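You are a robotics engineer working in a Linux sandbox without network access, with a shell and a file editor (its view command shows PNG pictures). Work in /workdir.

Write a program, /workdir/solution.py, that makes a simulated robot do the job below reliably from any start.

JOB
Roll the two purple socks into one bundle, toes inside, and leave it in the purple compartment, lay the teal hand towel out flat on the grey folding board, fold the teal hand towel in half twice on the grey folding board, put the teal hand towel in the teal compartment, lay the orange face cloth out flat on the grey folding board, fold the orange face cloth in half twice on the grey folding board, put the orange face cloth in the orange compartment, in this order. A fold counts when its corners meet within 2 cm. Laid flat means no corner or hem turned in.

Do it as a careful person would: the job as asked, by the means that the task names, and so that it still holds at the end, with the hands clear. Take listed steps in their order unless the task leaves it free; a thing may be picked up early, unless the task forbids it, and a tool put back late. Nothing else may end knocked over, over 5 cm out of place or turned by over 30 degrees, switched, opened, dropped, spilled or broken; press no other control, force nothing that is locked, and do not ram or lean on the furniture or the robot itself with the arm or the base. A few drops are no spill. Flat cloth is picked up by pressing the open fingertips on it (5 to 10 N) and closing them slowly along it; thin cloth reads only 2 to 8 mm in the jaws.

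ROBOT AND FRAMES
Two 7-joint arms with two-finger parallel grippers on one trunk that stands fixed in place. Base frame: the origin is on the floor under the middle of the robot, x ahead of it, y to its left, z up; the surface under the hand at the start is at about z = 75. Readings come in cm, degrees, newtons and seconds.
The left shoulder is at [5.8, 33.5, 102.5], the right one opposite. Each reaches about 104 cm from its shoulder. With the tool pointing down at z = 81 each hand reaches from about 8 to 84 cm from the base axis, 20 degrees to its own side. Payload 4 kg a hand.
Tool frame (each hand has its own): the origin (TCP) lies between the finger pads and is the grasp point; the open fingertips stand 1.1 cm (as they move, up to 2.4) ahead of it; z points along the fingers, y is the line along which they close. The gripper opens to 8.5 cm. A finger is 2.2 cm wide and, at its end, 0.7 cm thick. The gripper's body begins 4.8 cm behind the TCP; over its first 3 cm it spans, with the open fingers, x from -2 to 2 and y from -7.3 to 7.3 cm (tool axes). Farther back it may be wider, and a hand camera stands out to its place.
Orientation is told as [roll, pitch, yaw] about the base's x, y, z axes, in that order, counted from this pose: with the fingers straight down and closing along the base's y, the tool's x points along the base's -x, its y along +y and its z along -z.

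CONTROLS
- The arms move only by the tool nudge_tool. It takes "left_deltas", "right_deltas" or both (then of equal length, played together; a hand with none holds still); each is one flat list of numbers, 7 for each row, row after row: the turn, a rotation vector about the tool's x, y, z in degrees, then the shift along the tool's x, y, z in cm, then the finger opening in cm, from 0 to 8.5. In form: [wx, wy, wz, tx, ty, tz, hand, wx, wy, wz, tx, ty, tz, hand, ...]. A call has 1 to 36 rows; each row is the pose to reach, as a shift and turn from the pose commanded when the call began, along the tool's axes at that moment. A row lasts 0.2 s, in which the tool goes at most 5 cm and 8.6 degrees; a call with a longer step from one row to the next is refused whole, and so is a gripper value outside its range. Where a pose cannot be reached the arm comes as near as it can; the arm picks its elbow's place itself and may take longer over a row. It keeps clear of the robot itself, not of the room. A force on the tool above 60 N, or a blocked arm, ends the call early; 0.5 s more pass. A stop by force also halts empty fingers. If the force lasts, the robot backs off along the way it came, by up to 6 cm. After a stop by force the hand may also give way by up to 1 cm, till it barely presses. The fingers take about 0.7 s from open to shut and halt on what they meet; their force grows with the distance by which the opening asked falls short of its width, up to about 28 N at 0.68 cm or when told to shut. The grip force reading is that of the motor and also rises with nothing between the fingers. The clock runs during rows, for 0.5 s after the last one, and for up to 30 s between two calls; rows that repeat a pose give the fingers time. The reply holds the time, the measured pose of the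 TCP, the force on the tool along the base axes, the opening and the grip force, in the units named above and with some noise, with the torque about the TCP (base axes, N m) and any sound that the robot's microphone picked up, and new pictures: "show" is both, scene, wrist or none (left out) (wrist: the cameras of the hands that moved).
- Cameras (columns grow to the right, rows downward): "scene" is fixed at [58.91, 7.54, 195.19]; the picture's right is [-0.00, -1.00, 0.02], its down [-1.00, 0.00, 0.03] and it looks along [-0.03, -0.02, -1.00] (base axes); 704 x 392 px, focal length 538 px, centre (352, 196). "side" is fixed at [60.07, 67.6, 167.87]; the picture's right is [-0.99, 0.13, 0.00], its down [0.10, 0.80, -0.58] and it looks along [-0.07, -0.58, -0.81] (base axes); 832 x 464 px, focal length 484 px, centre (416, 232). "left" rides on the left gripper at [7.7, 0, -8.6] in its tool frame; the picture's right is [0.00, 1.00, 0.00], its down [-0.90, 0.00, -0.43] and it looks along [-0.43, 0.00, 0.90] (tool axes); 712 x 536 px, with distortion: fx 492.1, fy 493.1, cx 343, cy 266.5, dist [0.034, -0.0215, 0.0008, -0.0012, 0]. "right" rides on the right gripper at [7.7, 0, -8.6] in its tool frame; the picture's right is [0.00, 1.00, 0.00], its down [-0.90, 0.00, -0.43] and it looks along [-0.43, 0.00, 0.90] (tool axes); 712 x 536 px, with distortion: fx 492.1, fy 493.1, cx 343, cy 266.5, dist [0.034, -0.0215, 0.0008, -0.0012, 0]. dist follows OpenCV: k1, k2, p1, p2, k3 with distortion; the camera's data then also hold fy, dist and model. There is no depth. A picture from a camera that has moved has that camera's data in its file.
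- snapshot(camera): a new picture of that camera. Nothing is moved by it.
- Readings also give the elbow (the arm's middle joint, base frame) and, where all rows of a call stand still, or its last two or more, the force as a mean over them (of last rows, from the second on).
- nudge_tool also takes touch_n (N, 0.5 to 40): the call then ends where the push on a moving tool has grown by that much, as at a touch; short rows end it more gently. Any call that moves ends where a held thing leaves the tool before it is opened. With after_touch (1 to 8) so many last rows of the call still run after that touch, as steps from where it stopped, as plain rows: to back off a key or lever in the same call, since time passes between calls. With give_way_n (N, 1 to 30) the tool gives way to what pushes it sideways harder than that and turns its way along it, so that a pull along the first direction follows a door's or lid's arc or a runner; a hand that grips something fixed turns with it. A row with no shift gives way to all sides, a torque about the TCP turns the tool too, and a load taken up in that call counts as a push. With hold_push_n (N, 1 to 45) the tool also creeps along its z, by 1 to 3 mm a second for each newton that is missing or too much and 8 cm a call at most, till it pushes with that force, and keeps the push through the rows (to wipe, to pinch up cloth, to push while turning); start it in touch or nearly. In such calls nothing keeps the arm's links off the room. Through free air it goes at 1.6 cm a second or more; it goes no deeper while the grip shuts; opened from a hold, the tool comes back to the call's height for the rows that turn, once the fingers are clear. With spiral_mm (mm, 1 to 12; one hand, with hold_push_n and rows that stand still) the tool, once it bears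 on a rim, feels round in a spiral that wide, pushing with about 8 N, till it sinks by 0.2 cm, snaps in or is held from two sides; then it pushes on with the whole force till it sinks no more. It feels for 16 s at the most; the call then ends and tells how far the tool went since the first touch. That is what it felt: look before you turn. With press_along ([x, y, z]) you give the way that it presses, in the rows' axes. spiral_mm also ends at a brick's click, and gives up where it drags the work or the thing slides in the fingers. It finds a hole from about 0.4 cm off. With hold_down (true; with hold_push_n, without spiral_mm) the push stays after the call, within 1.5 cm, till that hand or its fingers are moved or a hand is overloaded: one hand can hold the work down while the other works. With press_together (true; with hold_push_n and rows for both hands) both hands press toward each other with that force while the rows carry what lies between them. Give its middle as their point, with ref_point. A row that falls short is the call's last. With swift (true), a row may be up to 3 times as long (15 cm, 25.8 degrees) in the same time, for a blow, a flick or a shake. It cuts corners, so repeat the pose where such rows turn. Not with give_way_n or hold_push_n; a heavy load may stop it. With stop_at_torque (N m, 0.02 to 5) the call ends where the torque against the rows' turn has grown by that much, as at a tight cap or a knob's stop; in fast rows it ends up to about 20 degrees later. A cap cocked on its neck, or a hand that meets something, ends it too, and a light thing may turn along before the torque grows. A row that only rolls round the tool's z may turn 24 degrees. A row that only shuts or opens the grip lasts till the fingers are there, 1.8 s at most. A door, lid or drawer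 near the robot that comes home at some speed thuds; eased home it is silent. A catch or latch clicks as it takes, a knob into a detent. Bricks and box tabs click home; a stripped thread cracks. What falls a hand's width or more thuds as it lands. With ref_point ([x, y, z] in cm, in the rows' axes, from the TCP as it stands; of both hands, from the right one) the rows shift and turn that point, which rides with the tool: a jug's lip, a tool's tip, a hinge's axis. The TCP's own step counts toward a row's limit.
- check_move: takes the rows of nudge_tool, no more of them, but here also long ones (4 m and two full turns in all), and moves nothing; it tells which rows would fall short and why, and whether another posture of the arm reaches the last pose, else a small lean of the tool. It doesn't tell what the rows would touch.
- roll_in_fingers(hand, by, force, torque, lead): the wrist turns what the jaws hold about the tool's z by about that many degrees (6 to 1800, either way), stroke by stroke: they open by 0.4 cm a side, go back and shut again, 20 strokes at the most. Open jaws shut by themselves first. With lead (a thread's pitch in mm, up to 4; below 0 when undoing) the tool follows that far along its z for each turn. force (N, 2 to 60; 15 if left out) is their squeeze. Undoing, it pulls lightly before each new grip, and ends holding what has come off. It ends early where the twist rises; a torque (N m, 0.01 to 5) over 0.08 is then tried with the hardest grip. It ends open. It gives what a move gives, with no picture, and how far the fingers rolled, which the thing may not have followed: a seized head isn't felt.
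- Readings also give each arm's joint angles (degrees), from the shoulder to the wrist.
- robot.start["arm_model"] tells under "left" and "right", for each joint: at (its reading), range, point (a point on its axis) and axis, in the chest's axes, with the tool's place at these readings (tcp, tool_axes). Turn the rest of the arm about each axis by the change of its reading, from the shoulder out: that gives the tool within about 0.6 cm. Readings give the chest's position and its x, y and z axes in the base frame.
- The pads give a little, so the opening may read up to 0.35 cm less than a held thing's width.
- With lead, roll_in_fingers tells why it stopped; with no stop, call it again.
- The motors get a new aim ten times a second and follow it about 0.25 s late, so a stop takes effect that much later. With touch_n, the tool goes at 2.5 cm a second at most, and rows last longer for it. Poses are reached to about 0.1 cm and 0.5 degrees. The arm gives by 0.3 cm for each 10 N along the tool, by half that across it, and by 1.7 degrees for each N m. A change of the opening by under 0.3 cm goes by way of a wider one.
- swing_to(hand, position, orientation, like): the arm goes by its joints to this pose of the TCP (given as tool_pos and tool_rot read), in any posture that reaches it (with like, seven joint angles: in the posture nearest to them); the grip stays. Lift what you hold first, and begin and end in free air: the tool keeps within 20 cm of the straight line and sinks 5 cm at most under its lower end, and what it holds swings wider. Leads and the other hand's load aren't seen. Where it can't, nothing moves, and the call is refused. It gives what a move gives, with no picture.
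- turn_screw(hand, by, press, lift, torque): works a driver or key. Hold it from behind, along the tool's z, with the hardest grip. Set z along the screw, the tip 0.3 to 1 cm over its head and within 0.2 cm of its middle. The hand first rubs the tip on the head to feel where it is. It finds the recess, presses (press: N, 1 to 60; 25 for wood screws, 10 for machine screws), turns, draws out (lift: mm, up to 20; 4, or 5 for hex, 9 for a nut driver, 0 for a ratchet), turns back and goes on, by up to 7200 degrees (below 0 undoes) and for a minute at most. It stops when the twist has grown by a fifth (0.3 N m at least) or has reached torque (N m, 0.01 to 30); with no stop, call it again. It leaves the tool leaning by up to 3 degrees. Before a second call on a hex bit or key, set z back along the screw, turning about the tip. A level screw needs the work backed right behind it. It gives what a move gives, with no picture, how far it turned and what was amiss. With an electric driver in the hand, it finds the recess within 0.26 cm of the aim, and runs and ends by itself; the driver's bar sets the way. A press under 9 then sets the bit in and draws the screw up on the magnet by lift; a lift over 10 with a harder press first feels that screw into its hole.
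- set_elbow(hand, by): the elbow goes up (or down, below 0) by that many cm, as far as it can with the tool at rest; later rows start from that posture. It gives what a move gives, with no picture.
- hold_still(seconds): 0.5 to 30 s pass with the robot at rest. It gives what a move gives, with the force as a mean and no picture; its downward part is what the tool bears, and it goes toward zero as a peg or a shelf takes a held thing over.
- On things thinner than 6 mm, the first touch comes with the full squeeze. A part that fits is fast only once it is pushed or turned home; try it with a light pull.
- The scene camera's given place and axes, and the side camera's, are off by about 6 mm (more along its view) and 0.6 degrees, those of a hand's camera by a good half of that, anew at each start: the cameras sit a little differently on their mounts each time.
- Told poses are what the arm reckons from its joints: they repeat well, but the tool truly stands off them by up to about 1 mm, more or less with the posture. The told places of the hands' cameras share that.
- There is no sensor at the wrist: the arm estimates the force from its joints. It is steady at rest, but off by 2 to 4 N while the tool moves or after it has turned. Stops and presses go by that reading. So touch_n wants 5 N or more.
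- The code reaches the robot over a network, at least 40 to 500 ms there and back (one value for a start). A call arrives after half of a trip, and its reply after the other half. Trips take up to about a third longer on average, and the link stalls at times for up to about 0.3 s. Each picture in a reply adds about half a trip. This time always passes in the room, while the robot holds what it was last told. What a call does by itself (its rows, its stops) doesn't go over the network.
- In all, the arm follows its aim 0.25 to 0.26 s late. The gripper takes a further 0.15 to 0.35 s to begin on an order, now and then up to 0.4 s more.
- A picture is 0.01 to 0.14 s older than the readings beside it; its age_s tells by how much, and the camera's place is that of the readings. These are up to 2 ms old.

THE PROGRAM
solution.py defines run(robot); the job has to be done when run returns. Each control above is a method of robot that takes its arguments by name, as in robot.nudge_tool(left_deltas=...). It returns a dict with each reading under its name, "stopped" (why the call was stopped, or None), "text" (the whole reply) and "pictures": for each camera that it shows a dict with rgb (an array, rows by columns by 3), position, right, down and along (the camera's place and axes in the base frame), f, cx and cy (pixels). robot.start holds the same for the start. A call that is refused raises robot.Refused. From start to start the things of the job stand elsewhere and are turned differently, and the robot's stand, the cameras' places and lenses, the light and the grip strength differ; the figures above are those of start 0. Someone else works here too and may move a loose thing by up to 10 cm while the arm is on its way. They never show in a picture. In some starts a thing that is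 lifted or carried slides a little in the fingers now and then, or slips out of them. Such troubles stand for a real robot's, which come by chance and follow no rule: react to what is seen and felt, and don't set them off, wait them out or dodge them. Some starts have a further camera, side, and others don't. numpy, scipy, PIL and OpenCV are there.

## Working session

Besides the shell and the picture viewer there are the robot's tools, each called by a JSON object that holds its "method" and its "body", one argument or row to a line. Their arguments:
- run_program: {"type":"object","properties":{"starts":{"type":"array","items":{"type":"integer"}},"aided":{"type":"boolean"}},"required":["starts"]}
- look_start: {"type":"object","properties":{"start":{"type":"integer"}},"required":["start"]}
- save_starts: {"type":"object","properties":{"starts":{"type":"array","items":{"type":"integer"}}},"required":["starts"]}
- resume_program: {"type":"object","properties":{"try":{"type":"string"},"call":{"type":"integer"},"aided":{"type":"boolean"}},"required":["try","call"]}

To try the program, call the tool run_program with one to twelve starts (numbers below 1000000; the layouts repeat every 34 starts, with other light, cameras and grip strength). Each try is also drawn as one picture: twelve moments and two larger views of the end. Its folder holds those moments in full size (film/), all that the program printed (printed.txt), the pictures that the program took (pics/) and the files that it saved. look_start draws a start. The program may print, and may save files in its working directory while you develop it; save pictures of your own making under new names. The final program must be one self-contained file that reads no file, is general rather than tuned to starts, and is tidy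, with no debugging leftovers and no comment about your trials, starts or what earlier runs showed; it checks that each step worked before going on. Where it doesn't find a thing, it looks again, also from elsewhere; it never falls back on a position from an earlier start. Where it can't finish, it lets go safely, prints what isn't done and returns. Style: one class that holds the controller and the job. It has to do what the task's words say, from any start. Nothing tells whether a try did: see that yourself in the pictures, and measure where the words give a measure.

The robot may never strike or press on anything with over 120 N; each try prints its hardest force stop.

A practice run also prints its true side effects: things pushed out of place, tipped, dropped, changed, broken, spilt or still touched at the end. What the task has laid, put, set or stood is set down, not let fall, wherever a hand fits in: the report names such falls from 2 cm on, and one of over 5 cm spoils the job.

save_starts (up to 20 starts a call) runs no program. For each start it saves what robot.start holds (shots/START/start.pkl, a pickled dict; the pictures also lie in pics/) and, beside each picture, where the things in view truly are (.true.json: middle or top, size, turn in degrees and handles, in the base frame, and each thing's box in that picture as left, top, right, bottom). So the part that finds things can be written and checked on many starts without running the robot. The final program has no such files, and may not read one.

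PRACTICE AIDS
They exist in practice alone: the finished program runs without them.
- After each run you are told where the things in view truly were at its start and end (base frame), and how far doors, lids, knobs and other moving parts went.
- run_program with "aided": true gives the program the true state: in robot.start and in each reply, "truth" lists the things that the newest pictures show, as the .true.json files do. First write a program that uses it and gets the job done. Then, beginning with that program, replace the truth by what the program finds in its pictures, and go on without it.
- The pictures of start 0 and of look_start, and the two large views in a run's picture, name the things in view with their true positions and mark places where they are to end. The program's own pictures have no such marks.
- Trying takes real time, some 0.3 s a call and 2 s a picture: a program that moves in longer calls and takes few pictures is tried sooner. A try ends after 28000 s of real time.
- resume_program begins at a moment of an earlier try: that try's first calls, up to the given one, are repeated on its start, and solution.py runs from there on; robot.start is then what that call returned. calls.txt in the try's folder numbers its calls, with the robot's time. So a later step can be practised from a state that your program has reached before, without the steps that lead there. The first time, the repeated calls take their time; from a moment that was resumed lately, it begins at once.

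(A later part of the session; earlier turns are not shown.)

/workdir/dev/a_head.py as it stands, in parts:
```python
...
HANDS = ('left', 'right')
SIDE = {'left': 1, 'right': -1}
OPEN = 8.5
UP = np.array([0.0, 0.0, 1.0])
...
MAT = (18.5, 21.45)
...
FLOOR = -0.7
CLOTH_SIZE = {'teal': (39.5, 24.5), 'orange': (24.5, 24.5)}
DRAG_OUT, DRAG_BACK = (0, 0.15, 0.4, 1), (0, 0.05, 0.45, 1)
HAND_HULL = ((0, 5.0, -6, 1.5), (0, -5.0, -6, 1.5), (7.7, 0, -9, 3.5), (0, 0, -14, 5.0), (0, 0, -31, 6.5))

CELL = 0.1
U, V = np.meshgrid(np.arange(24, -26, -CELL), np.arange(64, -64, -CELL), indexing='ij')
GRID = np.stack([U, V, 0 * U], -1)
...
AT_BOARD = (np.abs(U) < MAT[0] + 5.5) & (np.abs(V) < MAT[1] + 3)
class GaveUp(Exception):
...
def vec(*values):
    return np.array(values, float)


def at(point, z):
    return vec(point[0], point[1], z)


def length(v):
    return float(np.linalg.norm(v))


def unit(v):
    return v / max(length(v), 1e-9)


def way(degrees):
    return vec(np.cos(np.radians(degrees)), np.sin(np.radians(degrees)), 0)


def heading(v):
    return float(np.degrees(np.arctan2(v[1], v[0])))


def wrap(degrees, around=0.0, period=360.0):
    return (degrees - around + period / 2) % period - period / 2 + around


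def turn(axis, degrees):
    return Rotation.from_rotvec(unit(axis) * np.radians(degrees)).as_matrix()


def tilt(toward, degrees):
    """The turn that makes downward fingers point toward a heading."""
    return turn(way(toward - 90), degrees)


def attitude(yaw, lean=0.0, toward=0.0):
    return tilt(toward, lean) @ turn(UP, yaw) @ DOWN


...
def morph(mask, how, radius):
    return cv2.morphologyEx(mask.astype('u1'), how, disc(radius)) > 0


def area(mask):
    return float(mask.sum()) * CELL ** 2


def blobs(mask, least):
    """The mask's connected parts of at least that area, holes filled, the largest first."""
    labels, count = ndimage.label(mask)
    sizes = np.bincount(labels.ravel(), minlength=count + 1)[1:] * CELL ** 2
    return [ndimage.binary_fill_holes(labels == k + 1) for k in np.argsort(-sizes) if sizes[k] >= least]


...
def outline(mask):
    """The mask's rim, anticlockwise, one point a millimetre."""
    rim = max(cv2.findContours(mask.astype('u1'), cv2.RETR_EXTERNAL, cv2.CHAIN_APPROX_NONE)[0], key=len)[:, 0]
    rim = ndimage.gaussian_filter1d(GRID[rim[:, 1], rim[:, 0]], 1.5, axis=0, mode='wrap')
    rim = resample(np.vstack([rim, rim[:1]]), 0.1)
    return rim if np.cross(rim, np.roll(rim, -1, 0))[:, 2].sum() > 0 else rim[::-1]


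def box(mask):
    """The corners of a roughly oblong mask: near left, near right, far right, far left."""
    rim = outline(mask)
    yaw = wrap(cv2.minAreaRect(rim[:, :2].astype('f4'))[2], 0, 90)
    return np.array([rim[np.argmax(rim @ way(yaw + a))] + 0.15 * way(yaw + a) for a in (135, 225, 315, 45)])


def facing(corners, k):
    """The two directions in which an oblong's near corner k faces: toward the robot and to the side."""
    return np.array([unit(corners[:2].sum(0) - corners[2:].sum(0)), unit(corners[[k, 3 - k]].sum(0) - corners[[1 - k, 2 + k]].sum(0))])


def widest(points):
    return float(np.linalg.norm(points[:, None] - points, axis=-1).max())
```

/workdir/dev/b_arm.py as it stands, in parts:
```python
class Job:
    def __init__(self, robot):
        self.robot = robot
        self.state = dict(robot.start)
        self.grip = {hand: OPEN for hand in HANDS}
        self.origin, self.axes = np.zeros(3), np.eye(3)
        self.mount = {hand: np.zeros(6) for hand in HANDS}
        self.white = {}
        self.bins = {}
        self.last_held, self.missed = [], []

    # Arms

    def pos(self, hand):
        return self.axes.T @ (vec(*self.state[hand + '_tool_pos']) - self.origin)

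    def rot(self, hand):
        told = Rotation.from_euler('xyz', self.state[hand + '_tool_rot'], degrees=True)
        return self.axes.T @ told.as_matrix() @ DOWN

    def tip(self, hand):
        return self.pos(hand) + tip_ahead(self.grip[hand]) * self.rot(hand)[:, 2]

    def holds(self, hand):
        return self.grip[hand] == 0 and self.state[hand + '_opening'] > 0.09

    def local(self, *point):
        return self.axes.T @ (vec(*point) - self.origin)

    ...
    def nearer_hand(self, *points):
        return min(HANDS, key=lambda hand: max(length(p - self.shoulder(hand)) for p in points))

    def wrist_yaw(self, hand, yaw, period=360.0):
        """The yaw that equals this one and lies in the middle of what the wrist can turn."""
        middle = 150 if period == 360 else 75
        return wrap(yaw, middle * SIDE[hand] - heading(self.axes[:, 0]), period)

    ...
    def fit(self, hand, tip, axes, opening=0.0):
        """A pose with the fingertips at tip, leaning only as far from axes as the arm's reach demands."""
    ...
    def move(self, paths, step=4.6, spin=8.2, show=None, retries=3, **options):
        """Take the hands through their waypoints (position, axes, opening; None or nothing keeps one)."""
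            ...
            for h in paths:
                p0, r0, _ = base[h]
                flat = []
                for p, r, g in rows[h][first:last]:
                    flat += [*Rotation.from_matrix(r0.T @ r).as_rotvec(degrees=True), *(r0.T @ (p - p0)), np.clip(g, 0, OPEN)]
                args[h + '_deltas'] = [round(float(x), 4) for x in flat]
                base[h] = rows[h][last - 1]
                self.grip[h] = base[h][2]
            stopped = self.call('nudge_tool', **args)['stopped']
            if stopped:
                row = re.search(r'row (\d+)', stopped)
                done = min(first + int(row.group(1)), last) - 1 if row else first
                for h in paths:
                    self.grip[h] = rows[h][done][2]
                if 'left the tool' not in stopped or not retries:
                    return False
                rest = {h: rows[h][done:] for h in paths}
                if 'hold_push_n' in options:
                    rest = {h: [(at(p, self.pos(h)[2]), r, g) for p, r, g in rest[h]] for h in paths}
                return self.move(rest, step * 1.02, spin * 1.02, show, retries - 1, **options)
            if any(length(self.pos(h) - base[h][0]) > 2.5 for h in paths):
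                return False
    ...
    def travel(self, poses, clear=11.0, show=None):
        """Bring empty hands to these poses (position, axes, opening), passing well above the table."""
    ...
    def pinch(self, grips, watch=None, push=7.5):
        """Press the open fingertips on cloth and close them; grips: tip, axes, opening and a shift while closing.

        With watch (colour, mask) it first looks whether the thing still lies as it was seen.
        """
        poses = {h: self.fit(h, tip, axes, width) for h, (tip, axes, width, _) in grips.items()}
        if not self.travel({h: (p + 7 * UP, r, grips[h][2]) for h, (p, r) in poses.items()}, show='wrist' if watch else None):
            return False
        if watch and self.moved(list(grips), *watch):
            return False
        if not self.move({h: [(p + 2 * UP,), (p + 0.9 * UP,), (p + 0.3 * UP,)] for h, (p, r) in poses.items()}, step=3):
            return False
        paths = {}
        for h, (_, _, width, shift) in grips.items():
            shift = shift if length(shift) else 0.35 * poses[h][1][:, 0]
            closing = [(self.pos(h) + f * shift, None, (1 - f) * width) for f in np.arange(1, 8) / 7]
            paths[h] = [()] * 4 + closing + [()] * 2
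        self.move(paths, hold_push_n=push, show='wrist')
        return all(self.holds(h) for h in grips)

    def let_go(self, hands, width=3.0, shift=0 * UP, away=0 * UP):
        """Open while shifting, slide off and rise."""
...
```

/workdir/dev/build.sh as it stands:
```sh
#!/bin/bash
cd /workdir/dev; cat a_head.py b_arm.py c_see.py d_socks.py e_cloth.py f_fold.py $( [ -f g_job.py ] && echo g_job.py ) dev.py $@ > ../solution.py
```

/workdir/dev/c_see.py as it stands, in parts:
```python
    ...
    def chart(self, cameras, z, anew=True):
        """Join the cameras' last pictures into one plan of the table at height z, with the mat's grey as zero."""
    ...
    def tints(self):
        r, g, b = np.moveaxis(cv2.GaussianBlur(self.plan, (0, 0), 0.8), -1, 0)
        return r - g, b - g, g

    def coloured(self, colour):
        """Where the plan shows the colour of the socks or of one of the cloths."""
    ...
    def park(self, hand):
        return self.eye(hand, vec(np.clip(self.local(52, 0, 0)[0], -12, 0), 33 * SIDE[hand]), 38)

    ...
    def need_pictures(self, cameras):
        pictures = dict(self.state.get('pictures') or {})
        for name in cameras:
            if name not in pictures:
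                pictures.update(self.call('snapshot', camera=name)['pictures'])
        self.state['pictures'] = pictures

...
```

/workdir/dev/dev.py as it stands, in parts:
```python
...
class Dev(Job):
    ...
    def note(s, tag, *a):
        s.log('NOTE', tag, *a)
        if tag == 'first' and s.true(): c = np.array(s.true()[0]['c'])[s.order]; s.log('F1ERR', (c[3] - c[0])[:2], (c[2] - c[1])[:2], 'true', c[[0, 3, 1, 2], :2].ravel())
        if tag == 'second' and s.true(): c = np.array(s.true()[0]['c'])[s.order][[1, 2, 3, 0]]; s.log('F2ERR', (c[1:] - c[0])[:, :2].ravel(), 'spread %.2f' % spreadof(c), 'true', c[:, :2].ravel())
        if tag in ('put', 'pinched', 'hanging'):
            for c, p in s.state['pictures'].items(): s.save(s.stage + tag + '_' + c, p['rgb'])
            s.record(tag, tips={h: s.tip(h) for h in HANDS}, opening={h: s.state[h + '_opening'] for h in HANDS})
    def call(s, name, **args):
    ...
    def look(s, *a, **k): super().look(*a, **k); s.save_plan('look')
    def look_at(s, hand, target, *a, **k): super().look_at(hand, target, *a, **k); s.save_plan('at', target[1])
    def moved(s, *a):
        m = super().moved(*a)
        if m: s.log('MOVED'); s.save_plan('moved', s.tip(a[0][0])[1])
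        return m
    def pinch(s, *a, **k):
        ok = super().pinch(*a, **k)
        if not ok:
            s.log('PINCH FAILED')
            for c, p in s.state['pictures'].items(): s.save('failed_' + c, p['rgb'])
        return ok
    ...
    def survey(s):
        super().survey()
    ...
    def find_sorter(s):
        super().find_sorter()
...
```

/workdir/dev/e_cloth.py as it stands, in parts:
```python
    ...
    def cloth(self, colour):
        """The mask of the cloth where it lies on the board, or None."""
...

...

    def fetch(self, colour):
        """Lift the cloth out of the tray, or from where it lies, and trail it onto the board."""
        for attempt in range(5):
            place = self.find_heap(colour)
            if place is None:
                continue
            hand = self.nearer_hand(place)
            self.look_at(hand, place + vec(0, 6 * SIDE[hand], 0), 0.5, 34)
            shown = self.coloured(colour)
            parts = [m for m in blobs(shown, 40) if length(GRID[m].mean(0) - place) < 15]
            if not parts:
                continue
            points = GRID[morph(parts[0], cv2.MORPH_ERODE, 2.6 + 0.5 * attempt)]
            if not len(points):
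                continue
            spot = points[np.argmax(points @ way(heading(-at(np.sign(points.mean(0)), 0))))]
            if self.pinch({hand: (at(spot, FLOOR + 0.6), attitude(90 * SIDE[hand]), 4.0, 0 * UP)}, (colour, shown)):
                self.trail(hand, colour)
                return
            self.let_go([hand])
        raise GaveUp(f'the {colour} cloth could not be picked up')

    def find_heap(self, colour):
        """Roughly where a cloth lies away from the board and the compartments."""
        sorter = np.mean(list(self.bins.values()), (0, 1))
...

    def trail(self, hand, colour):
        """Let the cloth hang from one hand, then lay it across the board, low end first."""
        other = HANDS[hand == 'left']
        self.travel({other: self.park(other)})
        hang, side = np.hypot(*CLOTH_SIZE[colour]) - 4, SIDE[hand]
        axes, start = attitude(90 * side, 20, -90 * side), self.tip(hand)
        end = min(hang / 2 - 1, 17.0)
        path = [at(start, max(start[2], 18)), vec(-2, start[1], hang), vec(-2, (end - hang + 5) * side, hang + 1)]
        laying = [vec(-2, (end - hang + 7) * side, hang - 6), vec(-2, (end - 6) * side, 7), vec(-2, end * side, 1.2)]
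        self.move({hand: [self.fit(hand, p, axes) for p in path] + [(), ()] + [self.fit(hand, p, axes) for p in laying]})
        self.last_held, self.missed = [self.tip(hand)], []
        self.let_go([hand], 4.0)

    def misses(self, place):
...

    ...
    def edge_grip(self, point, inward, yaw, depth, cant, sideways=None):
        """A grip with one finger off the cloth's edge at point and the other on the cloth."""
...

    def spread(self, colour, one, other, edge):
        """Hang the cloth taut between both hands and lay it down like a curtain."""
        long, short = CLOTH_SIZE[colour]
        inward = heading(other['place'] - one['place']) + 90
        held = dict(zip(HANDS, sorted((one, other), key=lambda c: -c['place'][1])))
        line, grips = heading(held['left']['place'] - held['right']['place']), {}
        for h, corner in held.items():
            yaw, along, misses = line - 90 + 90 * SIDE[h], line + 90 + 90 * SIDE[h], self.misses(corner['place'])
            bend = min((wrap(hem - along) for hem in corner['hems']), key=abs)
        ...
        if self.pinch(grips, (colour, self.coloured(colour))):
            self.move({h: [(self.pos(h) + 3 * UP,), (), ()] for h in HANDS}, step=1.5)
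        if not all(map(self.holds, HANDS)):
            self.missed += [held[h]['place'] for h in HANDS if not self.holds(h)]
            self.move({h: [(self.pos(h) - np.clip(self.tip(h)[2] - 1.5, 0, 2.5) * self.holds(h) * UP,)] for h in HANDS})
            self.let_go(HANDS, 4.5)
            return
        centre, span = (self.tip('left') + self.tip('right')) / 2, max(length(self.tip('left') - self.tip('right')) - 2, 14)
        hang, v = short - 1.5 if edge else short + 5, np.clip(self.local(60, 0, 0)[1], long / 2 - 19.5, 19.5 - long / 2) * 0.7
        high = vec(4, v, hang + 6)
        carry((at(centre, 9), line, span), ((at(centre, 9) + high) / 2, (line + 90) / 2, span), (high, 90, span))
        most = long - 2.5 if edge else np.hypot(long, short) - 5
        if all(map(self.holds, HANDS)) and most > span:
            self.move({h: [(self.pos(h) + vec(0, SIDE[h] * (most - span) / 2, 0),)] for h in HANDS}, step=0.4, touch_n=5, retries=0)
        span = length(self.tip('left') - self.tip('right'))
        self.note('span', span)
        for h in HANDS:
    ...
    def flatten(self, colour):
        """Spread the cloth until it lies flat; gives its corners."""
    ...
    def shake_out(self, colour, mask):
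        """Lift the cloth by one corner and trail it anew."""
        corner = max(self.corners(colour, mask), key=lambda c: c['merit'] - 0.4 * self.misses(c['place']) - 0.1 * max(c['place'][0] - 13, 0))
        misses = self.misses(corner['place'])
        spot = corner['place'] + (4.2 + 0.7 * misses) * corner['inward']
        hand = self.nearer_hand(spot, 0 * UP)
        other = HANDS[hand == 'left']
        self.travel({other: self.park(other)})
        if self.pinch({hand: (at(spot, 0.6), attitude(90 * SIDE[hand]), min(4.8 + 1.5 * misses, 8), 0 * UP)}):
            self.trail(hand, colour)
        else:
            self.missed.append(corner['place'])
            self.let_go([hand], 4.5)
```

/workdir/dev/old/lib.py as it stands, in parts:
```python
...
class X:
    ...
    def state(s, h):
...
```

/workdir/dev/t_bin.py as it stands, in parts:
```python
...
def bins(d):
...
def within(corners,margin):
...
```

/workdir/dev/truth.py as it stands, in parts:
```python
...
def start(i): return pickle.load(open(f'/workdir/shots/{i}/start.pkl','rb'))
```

```bash
cd /workdir/dev; mkdir -p old/v13; cp [a-g]_*.py dev.py old/v13/
python3 - <<'E'
import re
def sub(f,a,b,n=1):
    s=open(f).read(); assert s.count(a)>=1,(f,a); s=s.replace(a,b) if n==0 else s.replace(a,b,n); open(f,'w').write(s)
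# head
sub('a_head.py',"DRAG_OUT, DRAG_BACK = (0, 0.15, 0.4, 1), (0, 0.05, 0.45, 1)\n",
"TINT = {'purple': (0.21, 0.34), 'teal': (-0.44, -0.05), 'orange': (0.41, -0.55)}\nPALER = {'purple': 0.5, 'teal': 0.36, 'orange': 0.6}\nGAP_LIMITS = (1.5, 1.5, 1.6, 1.6, 1.7, 1.7, 1.8, 1.9, 2.0, 2.0)\n")
sub('a_head.py','''def facing(corners, k):''','''def within(corners, margin):
    """The part of the plan that lies inside an oblong, by that margin."""
    sides = zip(corners, np.roll(corners, -1, 0))
    return np.min([(GRID - a) @ unit(np.cross(UP, b - a)) for a, b in sides], 0) > margin


def facing(corners, k):''')
# arms
sub('b_arm.py',"        self.last_held, self.missed = [], []\n","        self.last_held, self.missed = [], []\n        self.alarmed = False\n")
sub('b_arm.py',"""            stopped = self.call('nudge_tool', **args)['stopped']
""","""            try:
                stopped = self.call('nudge_tool', **args)['stopped']
            except self.robot.Refused:
                self.call('hold_still', seconds=0.5)
                return False
""")
sub('b_arm.py',"""        poses = {h: self.fit(h, tip, axes, width) for h, (tip, axes, width, _) in grips.items()}
""","""        poses = {h: self.fit(h, tip, axes, width) for h, (tip, axes, width, _) in grips.items()}
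        watch = None if self.alarmed else watch
""")
sub('b_arm.py',"""        if watch and self.moved(list(grips), *watch):
            return False
""","""        self.alarmed = bool(watch) and self.moved(list(grips), *watch)
        if self.alarmed:
            return False
""")
sub('b_arm.py',"With watch (colour, mask) it first looks whether the thing still lies as it was seen.","With watch (colour, mask) it first looks whether the thing still lies as it was seen, unless it has just been seen anew.")
# seeing
s=open('c_see.py').read()
s=s.rstrip('\n')+'''

    def check_sorter(self, colour):
        """Look whether an empty compartment still stands where it was found; if not, find the sorter anew."""
        self.view_compartment(colour)
        floor = within(self.bins[colour], 0.8) & self.seen
        if area(floor & self.coloured(colour)) < 0.9 * area(floor):
            self.find_sorter()

    def view_compartment(self, colour):
        middle = self.bins[colour].mean(0)
        hand = self.nearer_hand(middle)
        corner = self.bins[colour][HANDS.index(hand)]
        self.look_at(hand, vec(middle[0] - 1.5, corner[1] - 6 * SIDE[hand], 0), FLOOR + 1.5, 40)

    def contents(self, colour):
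        """The mask of the thing in the compartment of its own colour, which is paler than the floor; or None."""
        red, blue, light = self.tints()
        depth = np.dstack([red, blue]) @ TINT[colour] / length(TINT[colour]) ** 2
        pale, inside = light - 1.5 * depth, within(self.bins[colour], 0.3) & self.seen
        if area(inside) < 100:
            return None
        parts = blobs(morph(inside & (pale > np.percentile(pale[inside], 75) - PALER[colour]), cv2.MORPH_OPEN, 0.35), 30)
        return parts[0] if parts and 0.6 < np.median(depth[parts[0]]) < 1.15 else None

    def loose(self, colour):
        """Where the plan shows the socks or a cloth, leaving out their compartment's floor and the things beyond it."""
        sorter = np.mean(list(self.bins.values()), (0, 1))
        mask = self.coloured(colour) & ~within(self.bins[colour], -1.0) & (V * np.sign(sorter[1]) < abs(sorter[1]) + 17)
        contents = self.contents(colour)
        return mask if contents is None else morph(mask | contents, cv2.MORPH_CLOSE, 0.8)

    def search(self, colour, places):
        """Look at these places in turn; gives the middle of the socks or the cloth where they show, or None."""
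        for place in places:
            self.look_at(self.nearer_hand(place), place, 0.5, 40)
            parts = blobs(self.loose(colour), 40)
            if parts:
                return GRID[parts[0]].mean(0)
        return None
'''
open('c_see.py','w').write(s)
E
cat > d_socks.py <<'E'

    # Socks

    @staticmethod
    def sock_ends(mask):
        """The toe and the cuff of a sock: for each the middle of the end and the direction into the sock."""
        points, ends = GRID[mask][::3], []
        end = points.mean(0)
        for _ in range(2):
            end = points[np.argmax(np.linalg.norm(points - end, axis=1))]
            near = points[np.linalg.norm(points - end, axis=1) < 17]
            inward = unit(near.mean(0) - end)
            for _ in range(5):
                depth = (near - end) @ inward
                first, second = (near[np.argsort(np.abs(depth - k))[:800]].mean(0) for k in (6, 12))
                inward = unit(second - first)
            depth = (near - first) @ inward
            ends.append((np.sum(depth < depth.min() + 2), first + depth.min() * inward, inward))
        return [end[1:] for end in sorted(ends, key=lambda end: end[0])]

    def stack_socks(self):
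        """Lay the farther sock on the nearer one; gives the toe end and the heading of the foot."""
        lower, moves = None, []
        for _ in range(8):
            self.look(0.3)
            socks = blobs(self.coloured('purple') & AT_BOARD, 120)
            if len(socks) > 1:
                lower, upper = sorted(socks[:2], key=lambda mask: U[mask].mean())
                carry, moves = GRID[lower].mean(0) - GRID[upper].mean(0), []
                for source, goal, depth in zip(self.sock_ends(upper), self.sock_ends(lower), (5.5, 2.5)):
                    aside = 2.6 * np.sign(np.cross(source[1], carry)[2])
                    places = [end + depth * inward + aside * np.cross(UP, inward) for end, inward in (source, goal)]
                    moves.append((*places, heading(source[1]), wrap(heading(goal[1]) - heading(source[1]))))
                self.carry_sock(dict(zip(HANDS, sorted(moves, key=lambda move: -move[0][1]))))
            elif socks:
                astray = socks[0] * (0 if lower is None else ndimage.distance_transform_edt(~lower) * CELL)
                if astray.max() < 4.5:
                    toe, _ = self.sock_ends(socks[0])
                    return toe[0], heading(toe[1])
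                farthest = GRID.reshape(-1, 3)[np.argmax(astray)]
                spot = GRID[socks[0] & (np.linalg.norm(GRID - farthest, axis=-1) < 4)].mean(0)
                _, goal, along, _ = min(moves, key=lambda move: length(move[1] - spot))
                goal = goal if length(goal - spot) < 20 else min(GRID[lower][::20], key=lambda p: length(p - spot))
                self.carry_sock({self.nearer_hand(spot, goal): (spot, goal, along, 0)})
        raise GaveUp('the socks could not be laid on each other')

    def carry_sock(self, moves):
        """Pinch a sock and lay it elsewhere; moves: for each hand the spot, its goal, the sock's heading and its turn."""
        grips = {h: (at(spot, 0.3), attitude(self.wrist_yaw(h, along + 90, 180)), 2.5, 0 * UP) for h, (spot, _, along, _) in moves.items()}
        if self.pinch(grips, ('purple', self.coloured('purple'))):
            paths = {}
            for h, (_, goal, _, twist) in moves.items():
                axes = turn(UP, twist) @ grips[h][1]
                paths[h] = [(self.pos(h) + 4 * UP,), self.fit(h, at(goal, 4.2), axes), self.fit(h, at(goal, 1.0), axes)]
            self.move(paths, step=2.5)
        self.let_go(moves)

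    def roll_socks(self, rear, course):
        """Turn the toe end over and over toward the cuffs; gives the bundle's place and the heading of the last turn."""
        hand = 'left' if way(course)[1] > 0 else 'right'
        anchor, turns = vec(np.clip(self.local(56, 0, 0)[0], -9, -4), -6 * SIDE[hand], 0), 0

        def square(course, lean=0.0):
            return attitude(course + 90 * SIDE[hand], lean, course + 180)

        for _ in range(14):
            view = at(rear + 4 * way(course) + 1.5 * way(course + 90 * SIDE[hand]), 15)
            self.travel({h: (*self.fit(h, view, square(course)), OPEN) if h == hand else self.park(h) for h in HANDS}, show='wrist')
            self.need_pictures([hand])
            self.chart([hand], 0.8)
            socks = blobs(self.coloured('purple') & AT_BOARD, 20)
            if not socks:
                self.look(0.8)
                socks = blobs(self.coloured('purple') & AT_BOARD, 20)
                if not socks:
                    break
            points, ahead, across = GRID[socks[0]], way(course), way(course + 90)
            near = points[np.linalg.norm(points - rear, axis=1) < 6 + max(6, np.linalg.norm(points - rear, axis=1).min())] - rear
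            depth = near @ ahead
            rear = rear + np.percentile(depth, 1) * ahead + (near[depth < np.percentile(depth, 1) + 3] @ across).mean() * across
            reach, width = 4.5 + 0.5 * turns, min(4.5 + 0.4 * turns, 7.5)
            hinge = rear + reach * ahead
            onward = (np.abs(np.linalg.norm(points - hinge, axis=1) - 7) < 1) & ((points - hinge) @ ahead > 2)
            if np.percentile((points - rear) @ ahead, 99) < reach + 4:
                return points.mean(0), course
            bend = np.clip(wrap(heading(points[onward].mean(0) - hinge) - course), -25, 25) if onward.sum() > 100 else 0.0
            if not self.pinch({hand: (rear + (width / 2 - 1) * ahead, square(course), width, 0 * UP)}, push=6):
                self.let_go([hand])
                continue
            back = -np.clip((hinge - anchor) @ ahead, 0, reach) * ahead if abs(course) < 80 else 0 * UP
            held, hinge, onto = self.tip(hand) + back, hinge + back, way(course + bend)
            self.move({hand: [(self.pos(hand) + back + 1.2 * UP,),
                              self.fit(hand, at(0.6 * held + 0.4 * hinge, 0.6 * reach), square(course)),
                              self.fit(hand, at(hinge + 0.5 * onto, reach - 0.5), square(course + bend / 2, 8)),
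                              self.fit(hand, at(hinge + (reach - 2) * onto, 0.5 + 0.3 * turns), square(course + bend, 15)), ()]}, step=2)
            self.let_go([hand], self.state[hand + '_opening'] + 2, 0.25 * UP, 3 * onto)
            rear, course, turns = hinge, course + bend, turns + 1
        raise GaveUp('the socks could not be rolled up')

    def stow_socks(self, place, course):
        """Carry the bundle to its compartment and set it down on its loose end."""
        self.check_sorter('purple')
        goal = self.bins['purple'].mean(0)
        hand = self.nearer_hand(place, goal)
        for _ in range(5):
            self.look_at(hand, place, 2.0, 32)
            parts = blobs(self.loose('purple'), 20)
            if not parts:
                place = self.search('purple', [goal / 2, vec(0, 0, 0), -goal / 2])
                if place is None:
                    break
                continue
            place, yaw = GRID[parts[0]].mean(0), self.wrist_yaw(hand, course + 90, 180)
            if area(parts[0]) > 230:
                raise GaveUp('the socks do not lie in one bundle')
            if not self.pinch({hand: (at(place, 0.3), attitude(yaw), OPEN, 0 * UP)}, ('purple', self.coloured('purple')), push=5):
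                self.let_go([hand], OPEN)
                continue
            twist = wrap(90 - course, 0, 180)
            axes, trail = attitude(yaw + twist), way(course + twist)
            self.move({hand: [(self.pos(hand) + 8 * UP,), self.fit(hand, at(goal + 4 * trail, 8), axes),
                              self.fit(hand, at(goal + 2.5 * trail, 3.5), axes), self.fit(hand, at(goal, FLOOR + 0.4), axes), ()]}, step=3)
            self.let_go([hand], 7.0)
            self.view_compartment('purple')
            bundle = self.contents('purple')
            if bundle is not None and area(bundle) > 60:
                return
        raise GaveUp('the sock bundle could not be put in its compartment')
E
cat > f_fold.py <<'E'

    # Folding

    def top_corner(self, mask, corner, outward):
        """The corner of the uppermost layer, bounded by the shadows along its hems, near a corner of the outline."""
        near = mask & (np.linalg.norm(GRID - corner, axis=-1) < 11)
        crease = ndimage.gaussian_filter(self.crease, 1.0)
        plain = near & (crease < np.median(crease[near]) + 0.125)
        middle = blobs(morph(plain, cv2.MORPH_OPEN, 1.3), 5)
        if not middle:
            return corner - 5 * outward
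        points = GRID[ndimage.binary_dilation(middle[0], iterations=12, mask=plain)]
        return points[np.argmax(points @ outward)] + 0.4 * outward

    def layer_corners(self, mask, k, expected, drag):
        """Where the layers' corners lie at the near corner k of a folded cloth, the lowest first.

        The uppermost is seen; the others follow it by their shares in drag, and are bounded by the outline.
        """
        rim, outward = outline(mask), facing(box(mask), k)
        diagonal = unit(outward.sum(0))
        corner = rim[np.argmax(rim @ diagonal)]
        layers = expected + np.outer(drag, self.top_corner(mask, corner, diagonal) - expected[-1])
        for direction in outward:
            reach, out = np.max(rim[np.linalg.norm(rim - corner, axis=1) < 3.0] @ direction), layers @ direction
            bounded = np.minimum(out[:-1], reach + 0.1)
            if reach > out[-1] + 0.7:
                bounded[np.argmax(out[:-1])] = reach - 0.05
            layers[:-1] += np.outer(bounded - out[:-1], direction)
        return layers

    def has_size(self, mask, colour, shares):
        """Whether a mask is an oblong whose sides are about these shares of the cloth's."""
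        if mask is None:
            return False
        corners, sides = box(mask), np.multiply(CLOTH_SIZE[colour], shares)
        found = np.linalg.norm(corners - np.roll(corners, -1, 0), axis=1).reshape(2, 2).mean(0)
        return np.abs(found - sides).max() < 3.5 and area(mask) > 0.85 * np.prod(found)

    def turn_over(self, grips, goals, cant, height, full):
        """Carry the held edges in an arc to their goals and brush them down; whether they stayed in the fingers.

        Jaws that read less than full have let some cloth slip through, and go that much farther.
        """
        starts = {h: at(self.tip(h), 0) for h in goals}
        courses = {h: unit(goals[h] - starts[h]) for h in goals}

        def axes(h, share):
            return tilt(heading(courses[h]), -cant * (1 + share)) @ grips[h][1]

        def arc(h, stations):
            chord = goals[h] - starts[h]
            return [self.fit(h, starts[h] + f * chord + (z * length(chord) / 2 + f * height) * UP, axes(h, f)) for f, z in stations]

        self.move({h: arc(h, ((0.08, 0.3), (0.3, 0.72), (0.55, 0.82), (0.8, 0.52))) for h in goals}, step=2.5)
        self.note('late')
        goals = {h: goals[h] + np.clip(6.5 * (full - self.state[h + '_opening']), -0.3, 1.6) * courses[h] for h in goals}
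        self.move({h: arc(h, ((0.95, 0.16), (1, 0))) + [()] for h in goals}, step=2.5)
        held, release = all(map(self.holds, goals)), {}
        self.note('put')
        for h, goal in goals.items():
            point, level = self.fit(h, at(goal + 4.2 * courses[h], height - 0.2), axes(h, 0), 5.0)
            release[h] = [(None, None, 5.0), (), (), (point, level), (point + 0.5 * courses[h] + 2 * UP,), (point + 6 * UP,)]
        self.move(release, step=2.2)
        return held

    def fold_first(self, colour, flat, lead):
        """Bring the two far corners onto the near ones, shifted by lead; whether both were held all the way."""
        grips, goals = {}, {}
        for h, (far, near, far_other, near_other) in zip(HANDS, (flat[[3, 0, 2, 1]], flat[[2, 1, 3, 0]])):
            inward, along = unit(near - far), unit(far_other - far)
            grips[h] = self.edge_grip(far + 1.6 * along, inward, wrap(heading(inward) - 180) + 90 * SIDE[h], 2.7, 4, along)
            goals[h] = near + lead + 1.6 * unit(near_other - near) - 3.1 * inward
        if not self.pinch(grips, (colour, self.coloured(colour))):
            self.let_go(HANDS)
            return False
        self.note('pinched')
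        return self.turn_over(grips, goals, 4, 1.7, 0.42)

    def stroke(self, strokes):
        """Slide the upper layer along with closed fingertips; strokes: for each hand the corner, its facing and its shift."""
        poses = {}
        for h, (corner, outward, shift) in strokes.items():
            spot = corner - (3.2 + 4 * (outward @ shift < -0.7 * max(length(shift), 1))) @ outward
            poses[h] = self.fit(h, at(spot, 0.9), attitude(90 * SIDE[h], 12 * (len(strokes) - 1), -90 * SIDE[h]))
        self.travel({h: (poses[h][0] + 4 * UP, poses[h][1], 0) if h in poses else self.park(h) for h in HANDS})
        self.move({h: [poses[h]] for h in poses}, step=1.5)
        self.move({h: [()] * 4 + [(self.pos(h) + 1.25 * shift + 0.5 * unit(shift),), (), ()] for h, (_, _, shift) in strokes.items()},
                  step=0.4, hold_push_n=2)
        self.move({h: [(self.pos(h) + 1 * UP,), (self.pos(h) + 6 * UP,)] for h in poses})

    def true_up(self, colour, pairs, lead):
        """Stroke the halved cloth till its corners meet; gives the pair of corners at each end, or None."""
        drags = [(0, 1), (0, 1)]
        for strokes_left in range(4, -1, -1):
            self.look(1.0, (pairs[0][0] + vec(2, -1.5, 0), pairs[1][0] + vec(2, 1.5, 0)), 36)
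            mask = self.cloth(colour)
            if not self.has_size(mask, colour, (1, 0.5)):
                return None
            pairs, strokes = [self.layer_corners(mask, k, pairs[k], drags[k]) for k in (0, 1)], {}
            for k, (lower, upper) in enumerate(pairs):
                if length(lower + lead - upper) > (0.7 if strokes_left > 2 else 1.0):
                    strokes[HANDS[k]] = upper, facing(box(mask), k), lower + lead - upper
            gap, drags = max(map(widest, pairs)), [(0.55 * (h in strokes), 1) for h in HANDS]
            self.note('first', np.array(pairs)[..., :2].ravel(), gap)
            if not strokes or not strokes_left or gap > 6:
                return pairs if gap < 1.9 else None
            self.stroke(strokes)

    def fold_second(self, colour, pairs, stay):
        """Bring one end of the halved cloth onto the other (stay: 0 where the left end stays, 1 for the right).

        Gives where the four corners should then lie, or None if the end was not gripped.
        """
        hand, other, half, shown = HANDS[1 - stay], HANDS[stay], box(self.cloth(colour)), self.coloured(colour)
        ends = [pair.mean(0) - 3.0 * facing(half, stay)[0] for pair in pairs]
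        inward, moving = unit(ends[stay] - ends[1 - stay]), pairs[1 - stay]
        margin = abs((moving[1] - moving[0]) @ inward) / 2
        grips = {hand: self.edge_grip(ends[1 - stay] - margin * inward, inward, wrap(heading(inward) + 90, 150 * SIDE[hand], 180), 3.6, 8)}
        self.travel({other: self.park(other)})
        if not self.pinch(grips, (colour, shown)):
            self.let_go([hand])
            return None
        self.note('pinched')
        self.turn_over(grips, {hand: ends[stay] - (3.8 - margin) * inward}, 8, 2.6, 0.68)
        skew = (facing(half, 1 - stay) @ (moving[1] - moving[0]) + (0.3, 2.0)) @ facing(half, stay)
        return np.vstack([pairs[stay], pairs[stay].mean(0) + skew / 2, pairs[stay].mean(0) - skew / 2])

    def view_packet(self, colour, stay, expected, drag):
        """Look at the quartered cloth; gives its four corners, or None if it has lost its shape."""
        self.look_at(HANDS[stay], expected[0] + vec(2, -3 * SIDE[HANDS[stay]], 0), 1.6, 36)
        mask = self.cloth(colour)
        return self.layer_corners(mask, stay, expected, drag) if self.has_size(mask, colour, (0.5, 0.5)) else None

    def fold(self, colour, flat, stay):
        """Fold the flat cloth in half twice; gives its four corners, the lowest first, or None.

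        The inner layer takes the shorter way round the second fold, so the first fold leads by half of that.
        """
        lead = 0.95 * facing(flat, stay)[1]
        if not self.fold_first(colour, flat, lead):
            return None
        pairs = [np.array([corner, corner]) - 0.15 * facing(flat, stay)[0] for corner in flat[:2]]
        for _ in range(3):
            pairs = self.true_up(colour, pairs, lead)
            if pairs is None:
                return None
            expected = self.fold_second(colour, pairs, stay)
            if expected is not None:
                return self.view_packet(colour, stay, expected, (0, 0, 1, 1))
        return None

    # Putting a cloth away

    def grip_packet(self, colour, stay, layers):
        """Pinch the quartered cloth by its four corners together; gives its outline's corners and the corners' places, or None."""
        hand, way_of = HANDS[stay], self.P['stow']
        for _ in range(3):
            layers = self.view_packet(colour, stay, layers, (1, 1, 1, 1))
            if layers is None:
                break
            packet = box(self.cloth(colour))
            inward, middle = -unit(facing(packet, stay).sum(0)), layers.mean(0)
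            edge = middle + np.min((layers - middle) @ inward) * inward
            on_board = (np.abs(edge - inward)[:2] < np.add(MAT, 0.3)).all()
            grip = self.edge_grip(edge, inward, heading(inward) + 90 * SIDE[hand], way_of['depth'], way_of['cant'] if on_board else 8)
            self.note('before', dict(packet=packet, edge=edge, on_board=on_board))
            if self.pinch({hand: grip}, (colour, self.coloured(colour))):
                return packet, layers
            self.let_go([hand], 6.0)
        return None

    def stow_cloth(self, colour, stay, layers):
        """Carry the quartered cloth hanging and lay it in its compartment; gives its four corners there, or None."""
        hand, way_of = HANDS[stay], self.P['stow']
        self.check_sorter(colour)
        gripped = self.grip_packet(colour, stay, layers)
        if gripped is None:
            return None
        self.note('pinched')
        (packet, layers), walls, spot, axes = gripped, self.destination(colour), at(self.tip(hand), 0), self.rot(hand)
        tail, square = packet[2 + stay] - spot, facing(walls, stay)
        hang = length(tail)
        lifting = [at(spot + f * tail, z * hang) for f, z in ((0.02, 0.25), (0.2, 0.6), (0.5, 0.9))] + [at(spot + 0.6 * tail, hang + 5)]
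        self.move({hand: [self.fit(hand, p, axes) for p in lifting] + [()]}, step=2.3)
        self.note('hanging')
        twist = turn(UP, wrap(heading(square[0]) - heading(facing(packet, stay)[0])))
        spare = max(length(walls[0] - walls[1]) - length(packet[0] - packet[1]) - 7, 0) / 2
        goal = walls.mean(0) + twist @ (spot - packet.mean(0)) + (0.2, spare) @ square
        tail, axes, back, floor = twist @ tail, twist @ axes, unit(square.sum(0)), self.floor_z()
        laying = ((1, hang + 5 - floor), (1, hang + 0.5), (0.5, 0.75 * hang), (0.22, 0.42 * hang + 1), (0.06, way_of['height'] + 1.3), (0, way_of['height']))
        if self.holds(hand):
            self.move({hand: [self.fit(hand, at(goal + f * tail, floor + z), axes) for f, z in laying] + [()]}, step=2, show='wrist')
        self.note('put', dict(goal=goal, expected=goal + (packet - spot) @ twist.T))
        self.release(hand, back, way_of)
        return self.view_stowed(colour, stay, layers @ twist.T)

    def destination(self, colour):
        return self.bins[colour]

    def floor_z(self):
        return FLOOR

    def release(self, hand, back, way_of):
        point = self.pos(hand) + 2.5 * back + 0.6 * UP
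        swept = point + way_of['sweep'] * back + 0.3 * UP
        self.move({hand: [((self.pos(hand) + point) / 2, None, 2.5), (point, None, 5.0), (), (), (), (swept,), (swept + 2 * UP,), (swept + 6 * UP,)]}, step=2.2)

    def view_stowed(self, colour, stay, layers):
        self.view_compartment(colour)
        mask = self.contents(colour)
        return self.layer_corners(mask, stay, layers, (1, 1, 1, 1)) if self.has_size(mask, colour, (0.5, 0.5)) else None
E
python3 - <<'E'
def sub(f,a,b):
    s=open(f).read(); assert s.count(a)==1,(f,a); open(f,'w').write(s.replace(a,b))
s=open('e_cloth.py').read(); i=s.index('    def fetch(self'); j=s.index('    def trail(self')
s=s[:i]+'''    def fetch(self, colour):
        """Lift the cloth out of the tray, or from where it lies, and trail it onto the board."""
        sorter = np.mean(list(self.bins.values()), (0, 1))
        places = [vec(0, -41 * np.sign(sorter[1]), 0), vec(0, sorter[1], 0), vec(-16, 12, 0), vec(-16, -12, 0)]
        for attempt in range(6):
            place = self.search(colour, places)
            if place is None:
                continue
            hand = self.nearer_hand(place)
            self.look_at(hand, place + vec(0, 6 * SIDE[hand], 0), 0.5, 34)
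            parts = [m for m in blobs(self.loose(colour), 40) if length(GRID[m].mean(0) - place) < 15]
            if not parts:
                continue
            depth = ndimage.distance_transform_edt(parts[0]) * CELL
            points = GRID[depth >= min(2.6 + 0.5 * attempt, depth.max())]
            toward = vec(-1, SIDE[hand], 0) if length(place - sorter) < 20 else -at(np.sign(points.mean(0)), 0)
            grip = at(points[np.argmax(points @ toward)], FLOOR + 0.6), attitude(90 * SIDE[hand]), 4.0, 0 * UP
            if self.pinch({hand: grip}, (colour, self.coloured(colour))):
                self.trail(hand, colour)
                return
            self.let_go([hand])
        raise GaveUp(f'the {colour} cloth could not be found and picked up')

'''+s[j:]
open('e_cloth.py','w').write(s)
sub('e_cloth.py',"vec(-2, start[1], hang), vec(-2, (end","vec(np.clip(start[0], -7, -2), start[1], hang), vec(-2, (end")
sub('e_cloth.py',"np.clip(self.local(60, 0, 0)[1], long / 2 - 19.5, 19.5 - long / 2) * 0.7","self.lay_line(colour)")
sub('e_cloth.py',"    def spread(self, colour, one, other, edge):",'''    def lay_line(self, colour):
        """How far to the left of the board's middle a cloth is laid: toward the robot's middle, away from the sorter."""
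        room = max(MAT[1] - 2 - CLOTH_SIZE[colour][0] / 2, 0)
        return 0.7 * np.clip(self.local(60, 0, 0)[1], -room, room) - 0.6 * np.sign(self.bins[colour][0, 1])

    def spread(self, colour, one, other, edge):''')
sub('e_cloth.py',"""        corner = max(self.corners(colour, mask), key=lambda c: c['merit'] - 0.4 * self.misses(c['place']) - 0.1 * max(c['place'][0] - 13, 0))
""","""        corners = self.corners(colour, mask) or [{'place': GRID[mask].mean(0), 'inward': 0 * UP, 'merit': 0}]
        corner = max(corners, key=lambda c: c['merit'] - 0.4 * self.misses(c['place']) - 0.1 * max(c['place'][0] - 13, 0))
""")
E
cat > g_job.py <<'E'

    # The job

    def put_socks_away(self):
        self.stow_socks(*self.roll_socks(*self.stack_socks()))

    def put_cloth_away(self, colour):
        """Lay a cloth flat, fold it and stow it; begin again whenever its corners are seen too far apart."""
        stay = HANDS.index(self.nearer_hand(self.bins[colour].mean(0)))
        for limit in GAP_LIMITS:
            layers = self.fold(colour, self.flatten(colour), stay)
            if layers is not None and widest(layers) < limit:
                layers = self.stow_cloth(colour, stay, layers)
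                if layers is not None and widest(layers) < limit + 0.3:
                    return
        raise GaveUp(f'the {colour} cloth could not be folded and put in its compartment')

    def clear_hands(self):
        """Set down on the board whatever is held and take both hands out of the way."""
        holding = [h for h in HANDS if self.holds(h)]
        if holding:
            self.move({h: [self.fit(h, vec(-4, 10 * SIDE[h], z), self.rot(h)) for z in (max(self.tip(h)[2], 10), 2)] for h in holding})
            self.let_go(holding, 6.0)
        self.travel({h: self.park(h) for h in HANDS})

    def run(self):
        left = ['the purple socks', 'the teal hand towel', 'the orange face cloth']
        try:
            self.survey()
            self.find_sorter()
            self.put_socks_away()
            left.pop(0)
            for colour in CLOTH_SIZE:
                self.put_cloth_away(colour)
                left.pop(0)
        except Exception as trouble:
            print(f'Stopped: {trouble}. Not done: {", ".join(left)}.')
        if self.bins:
            self.clear_hands()
E
```

```text
(no output)
```

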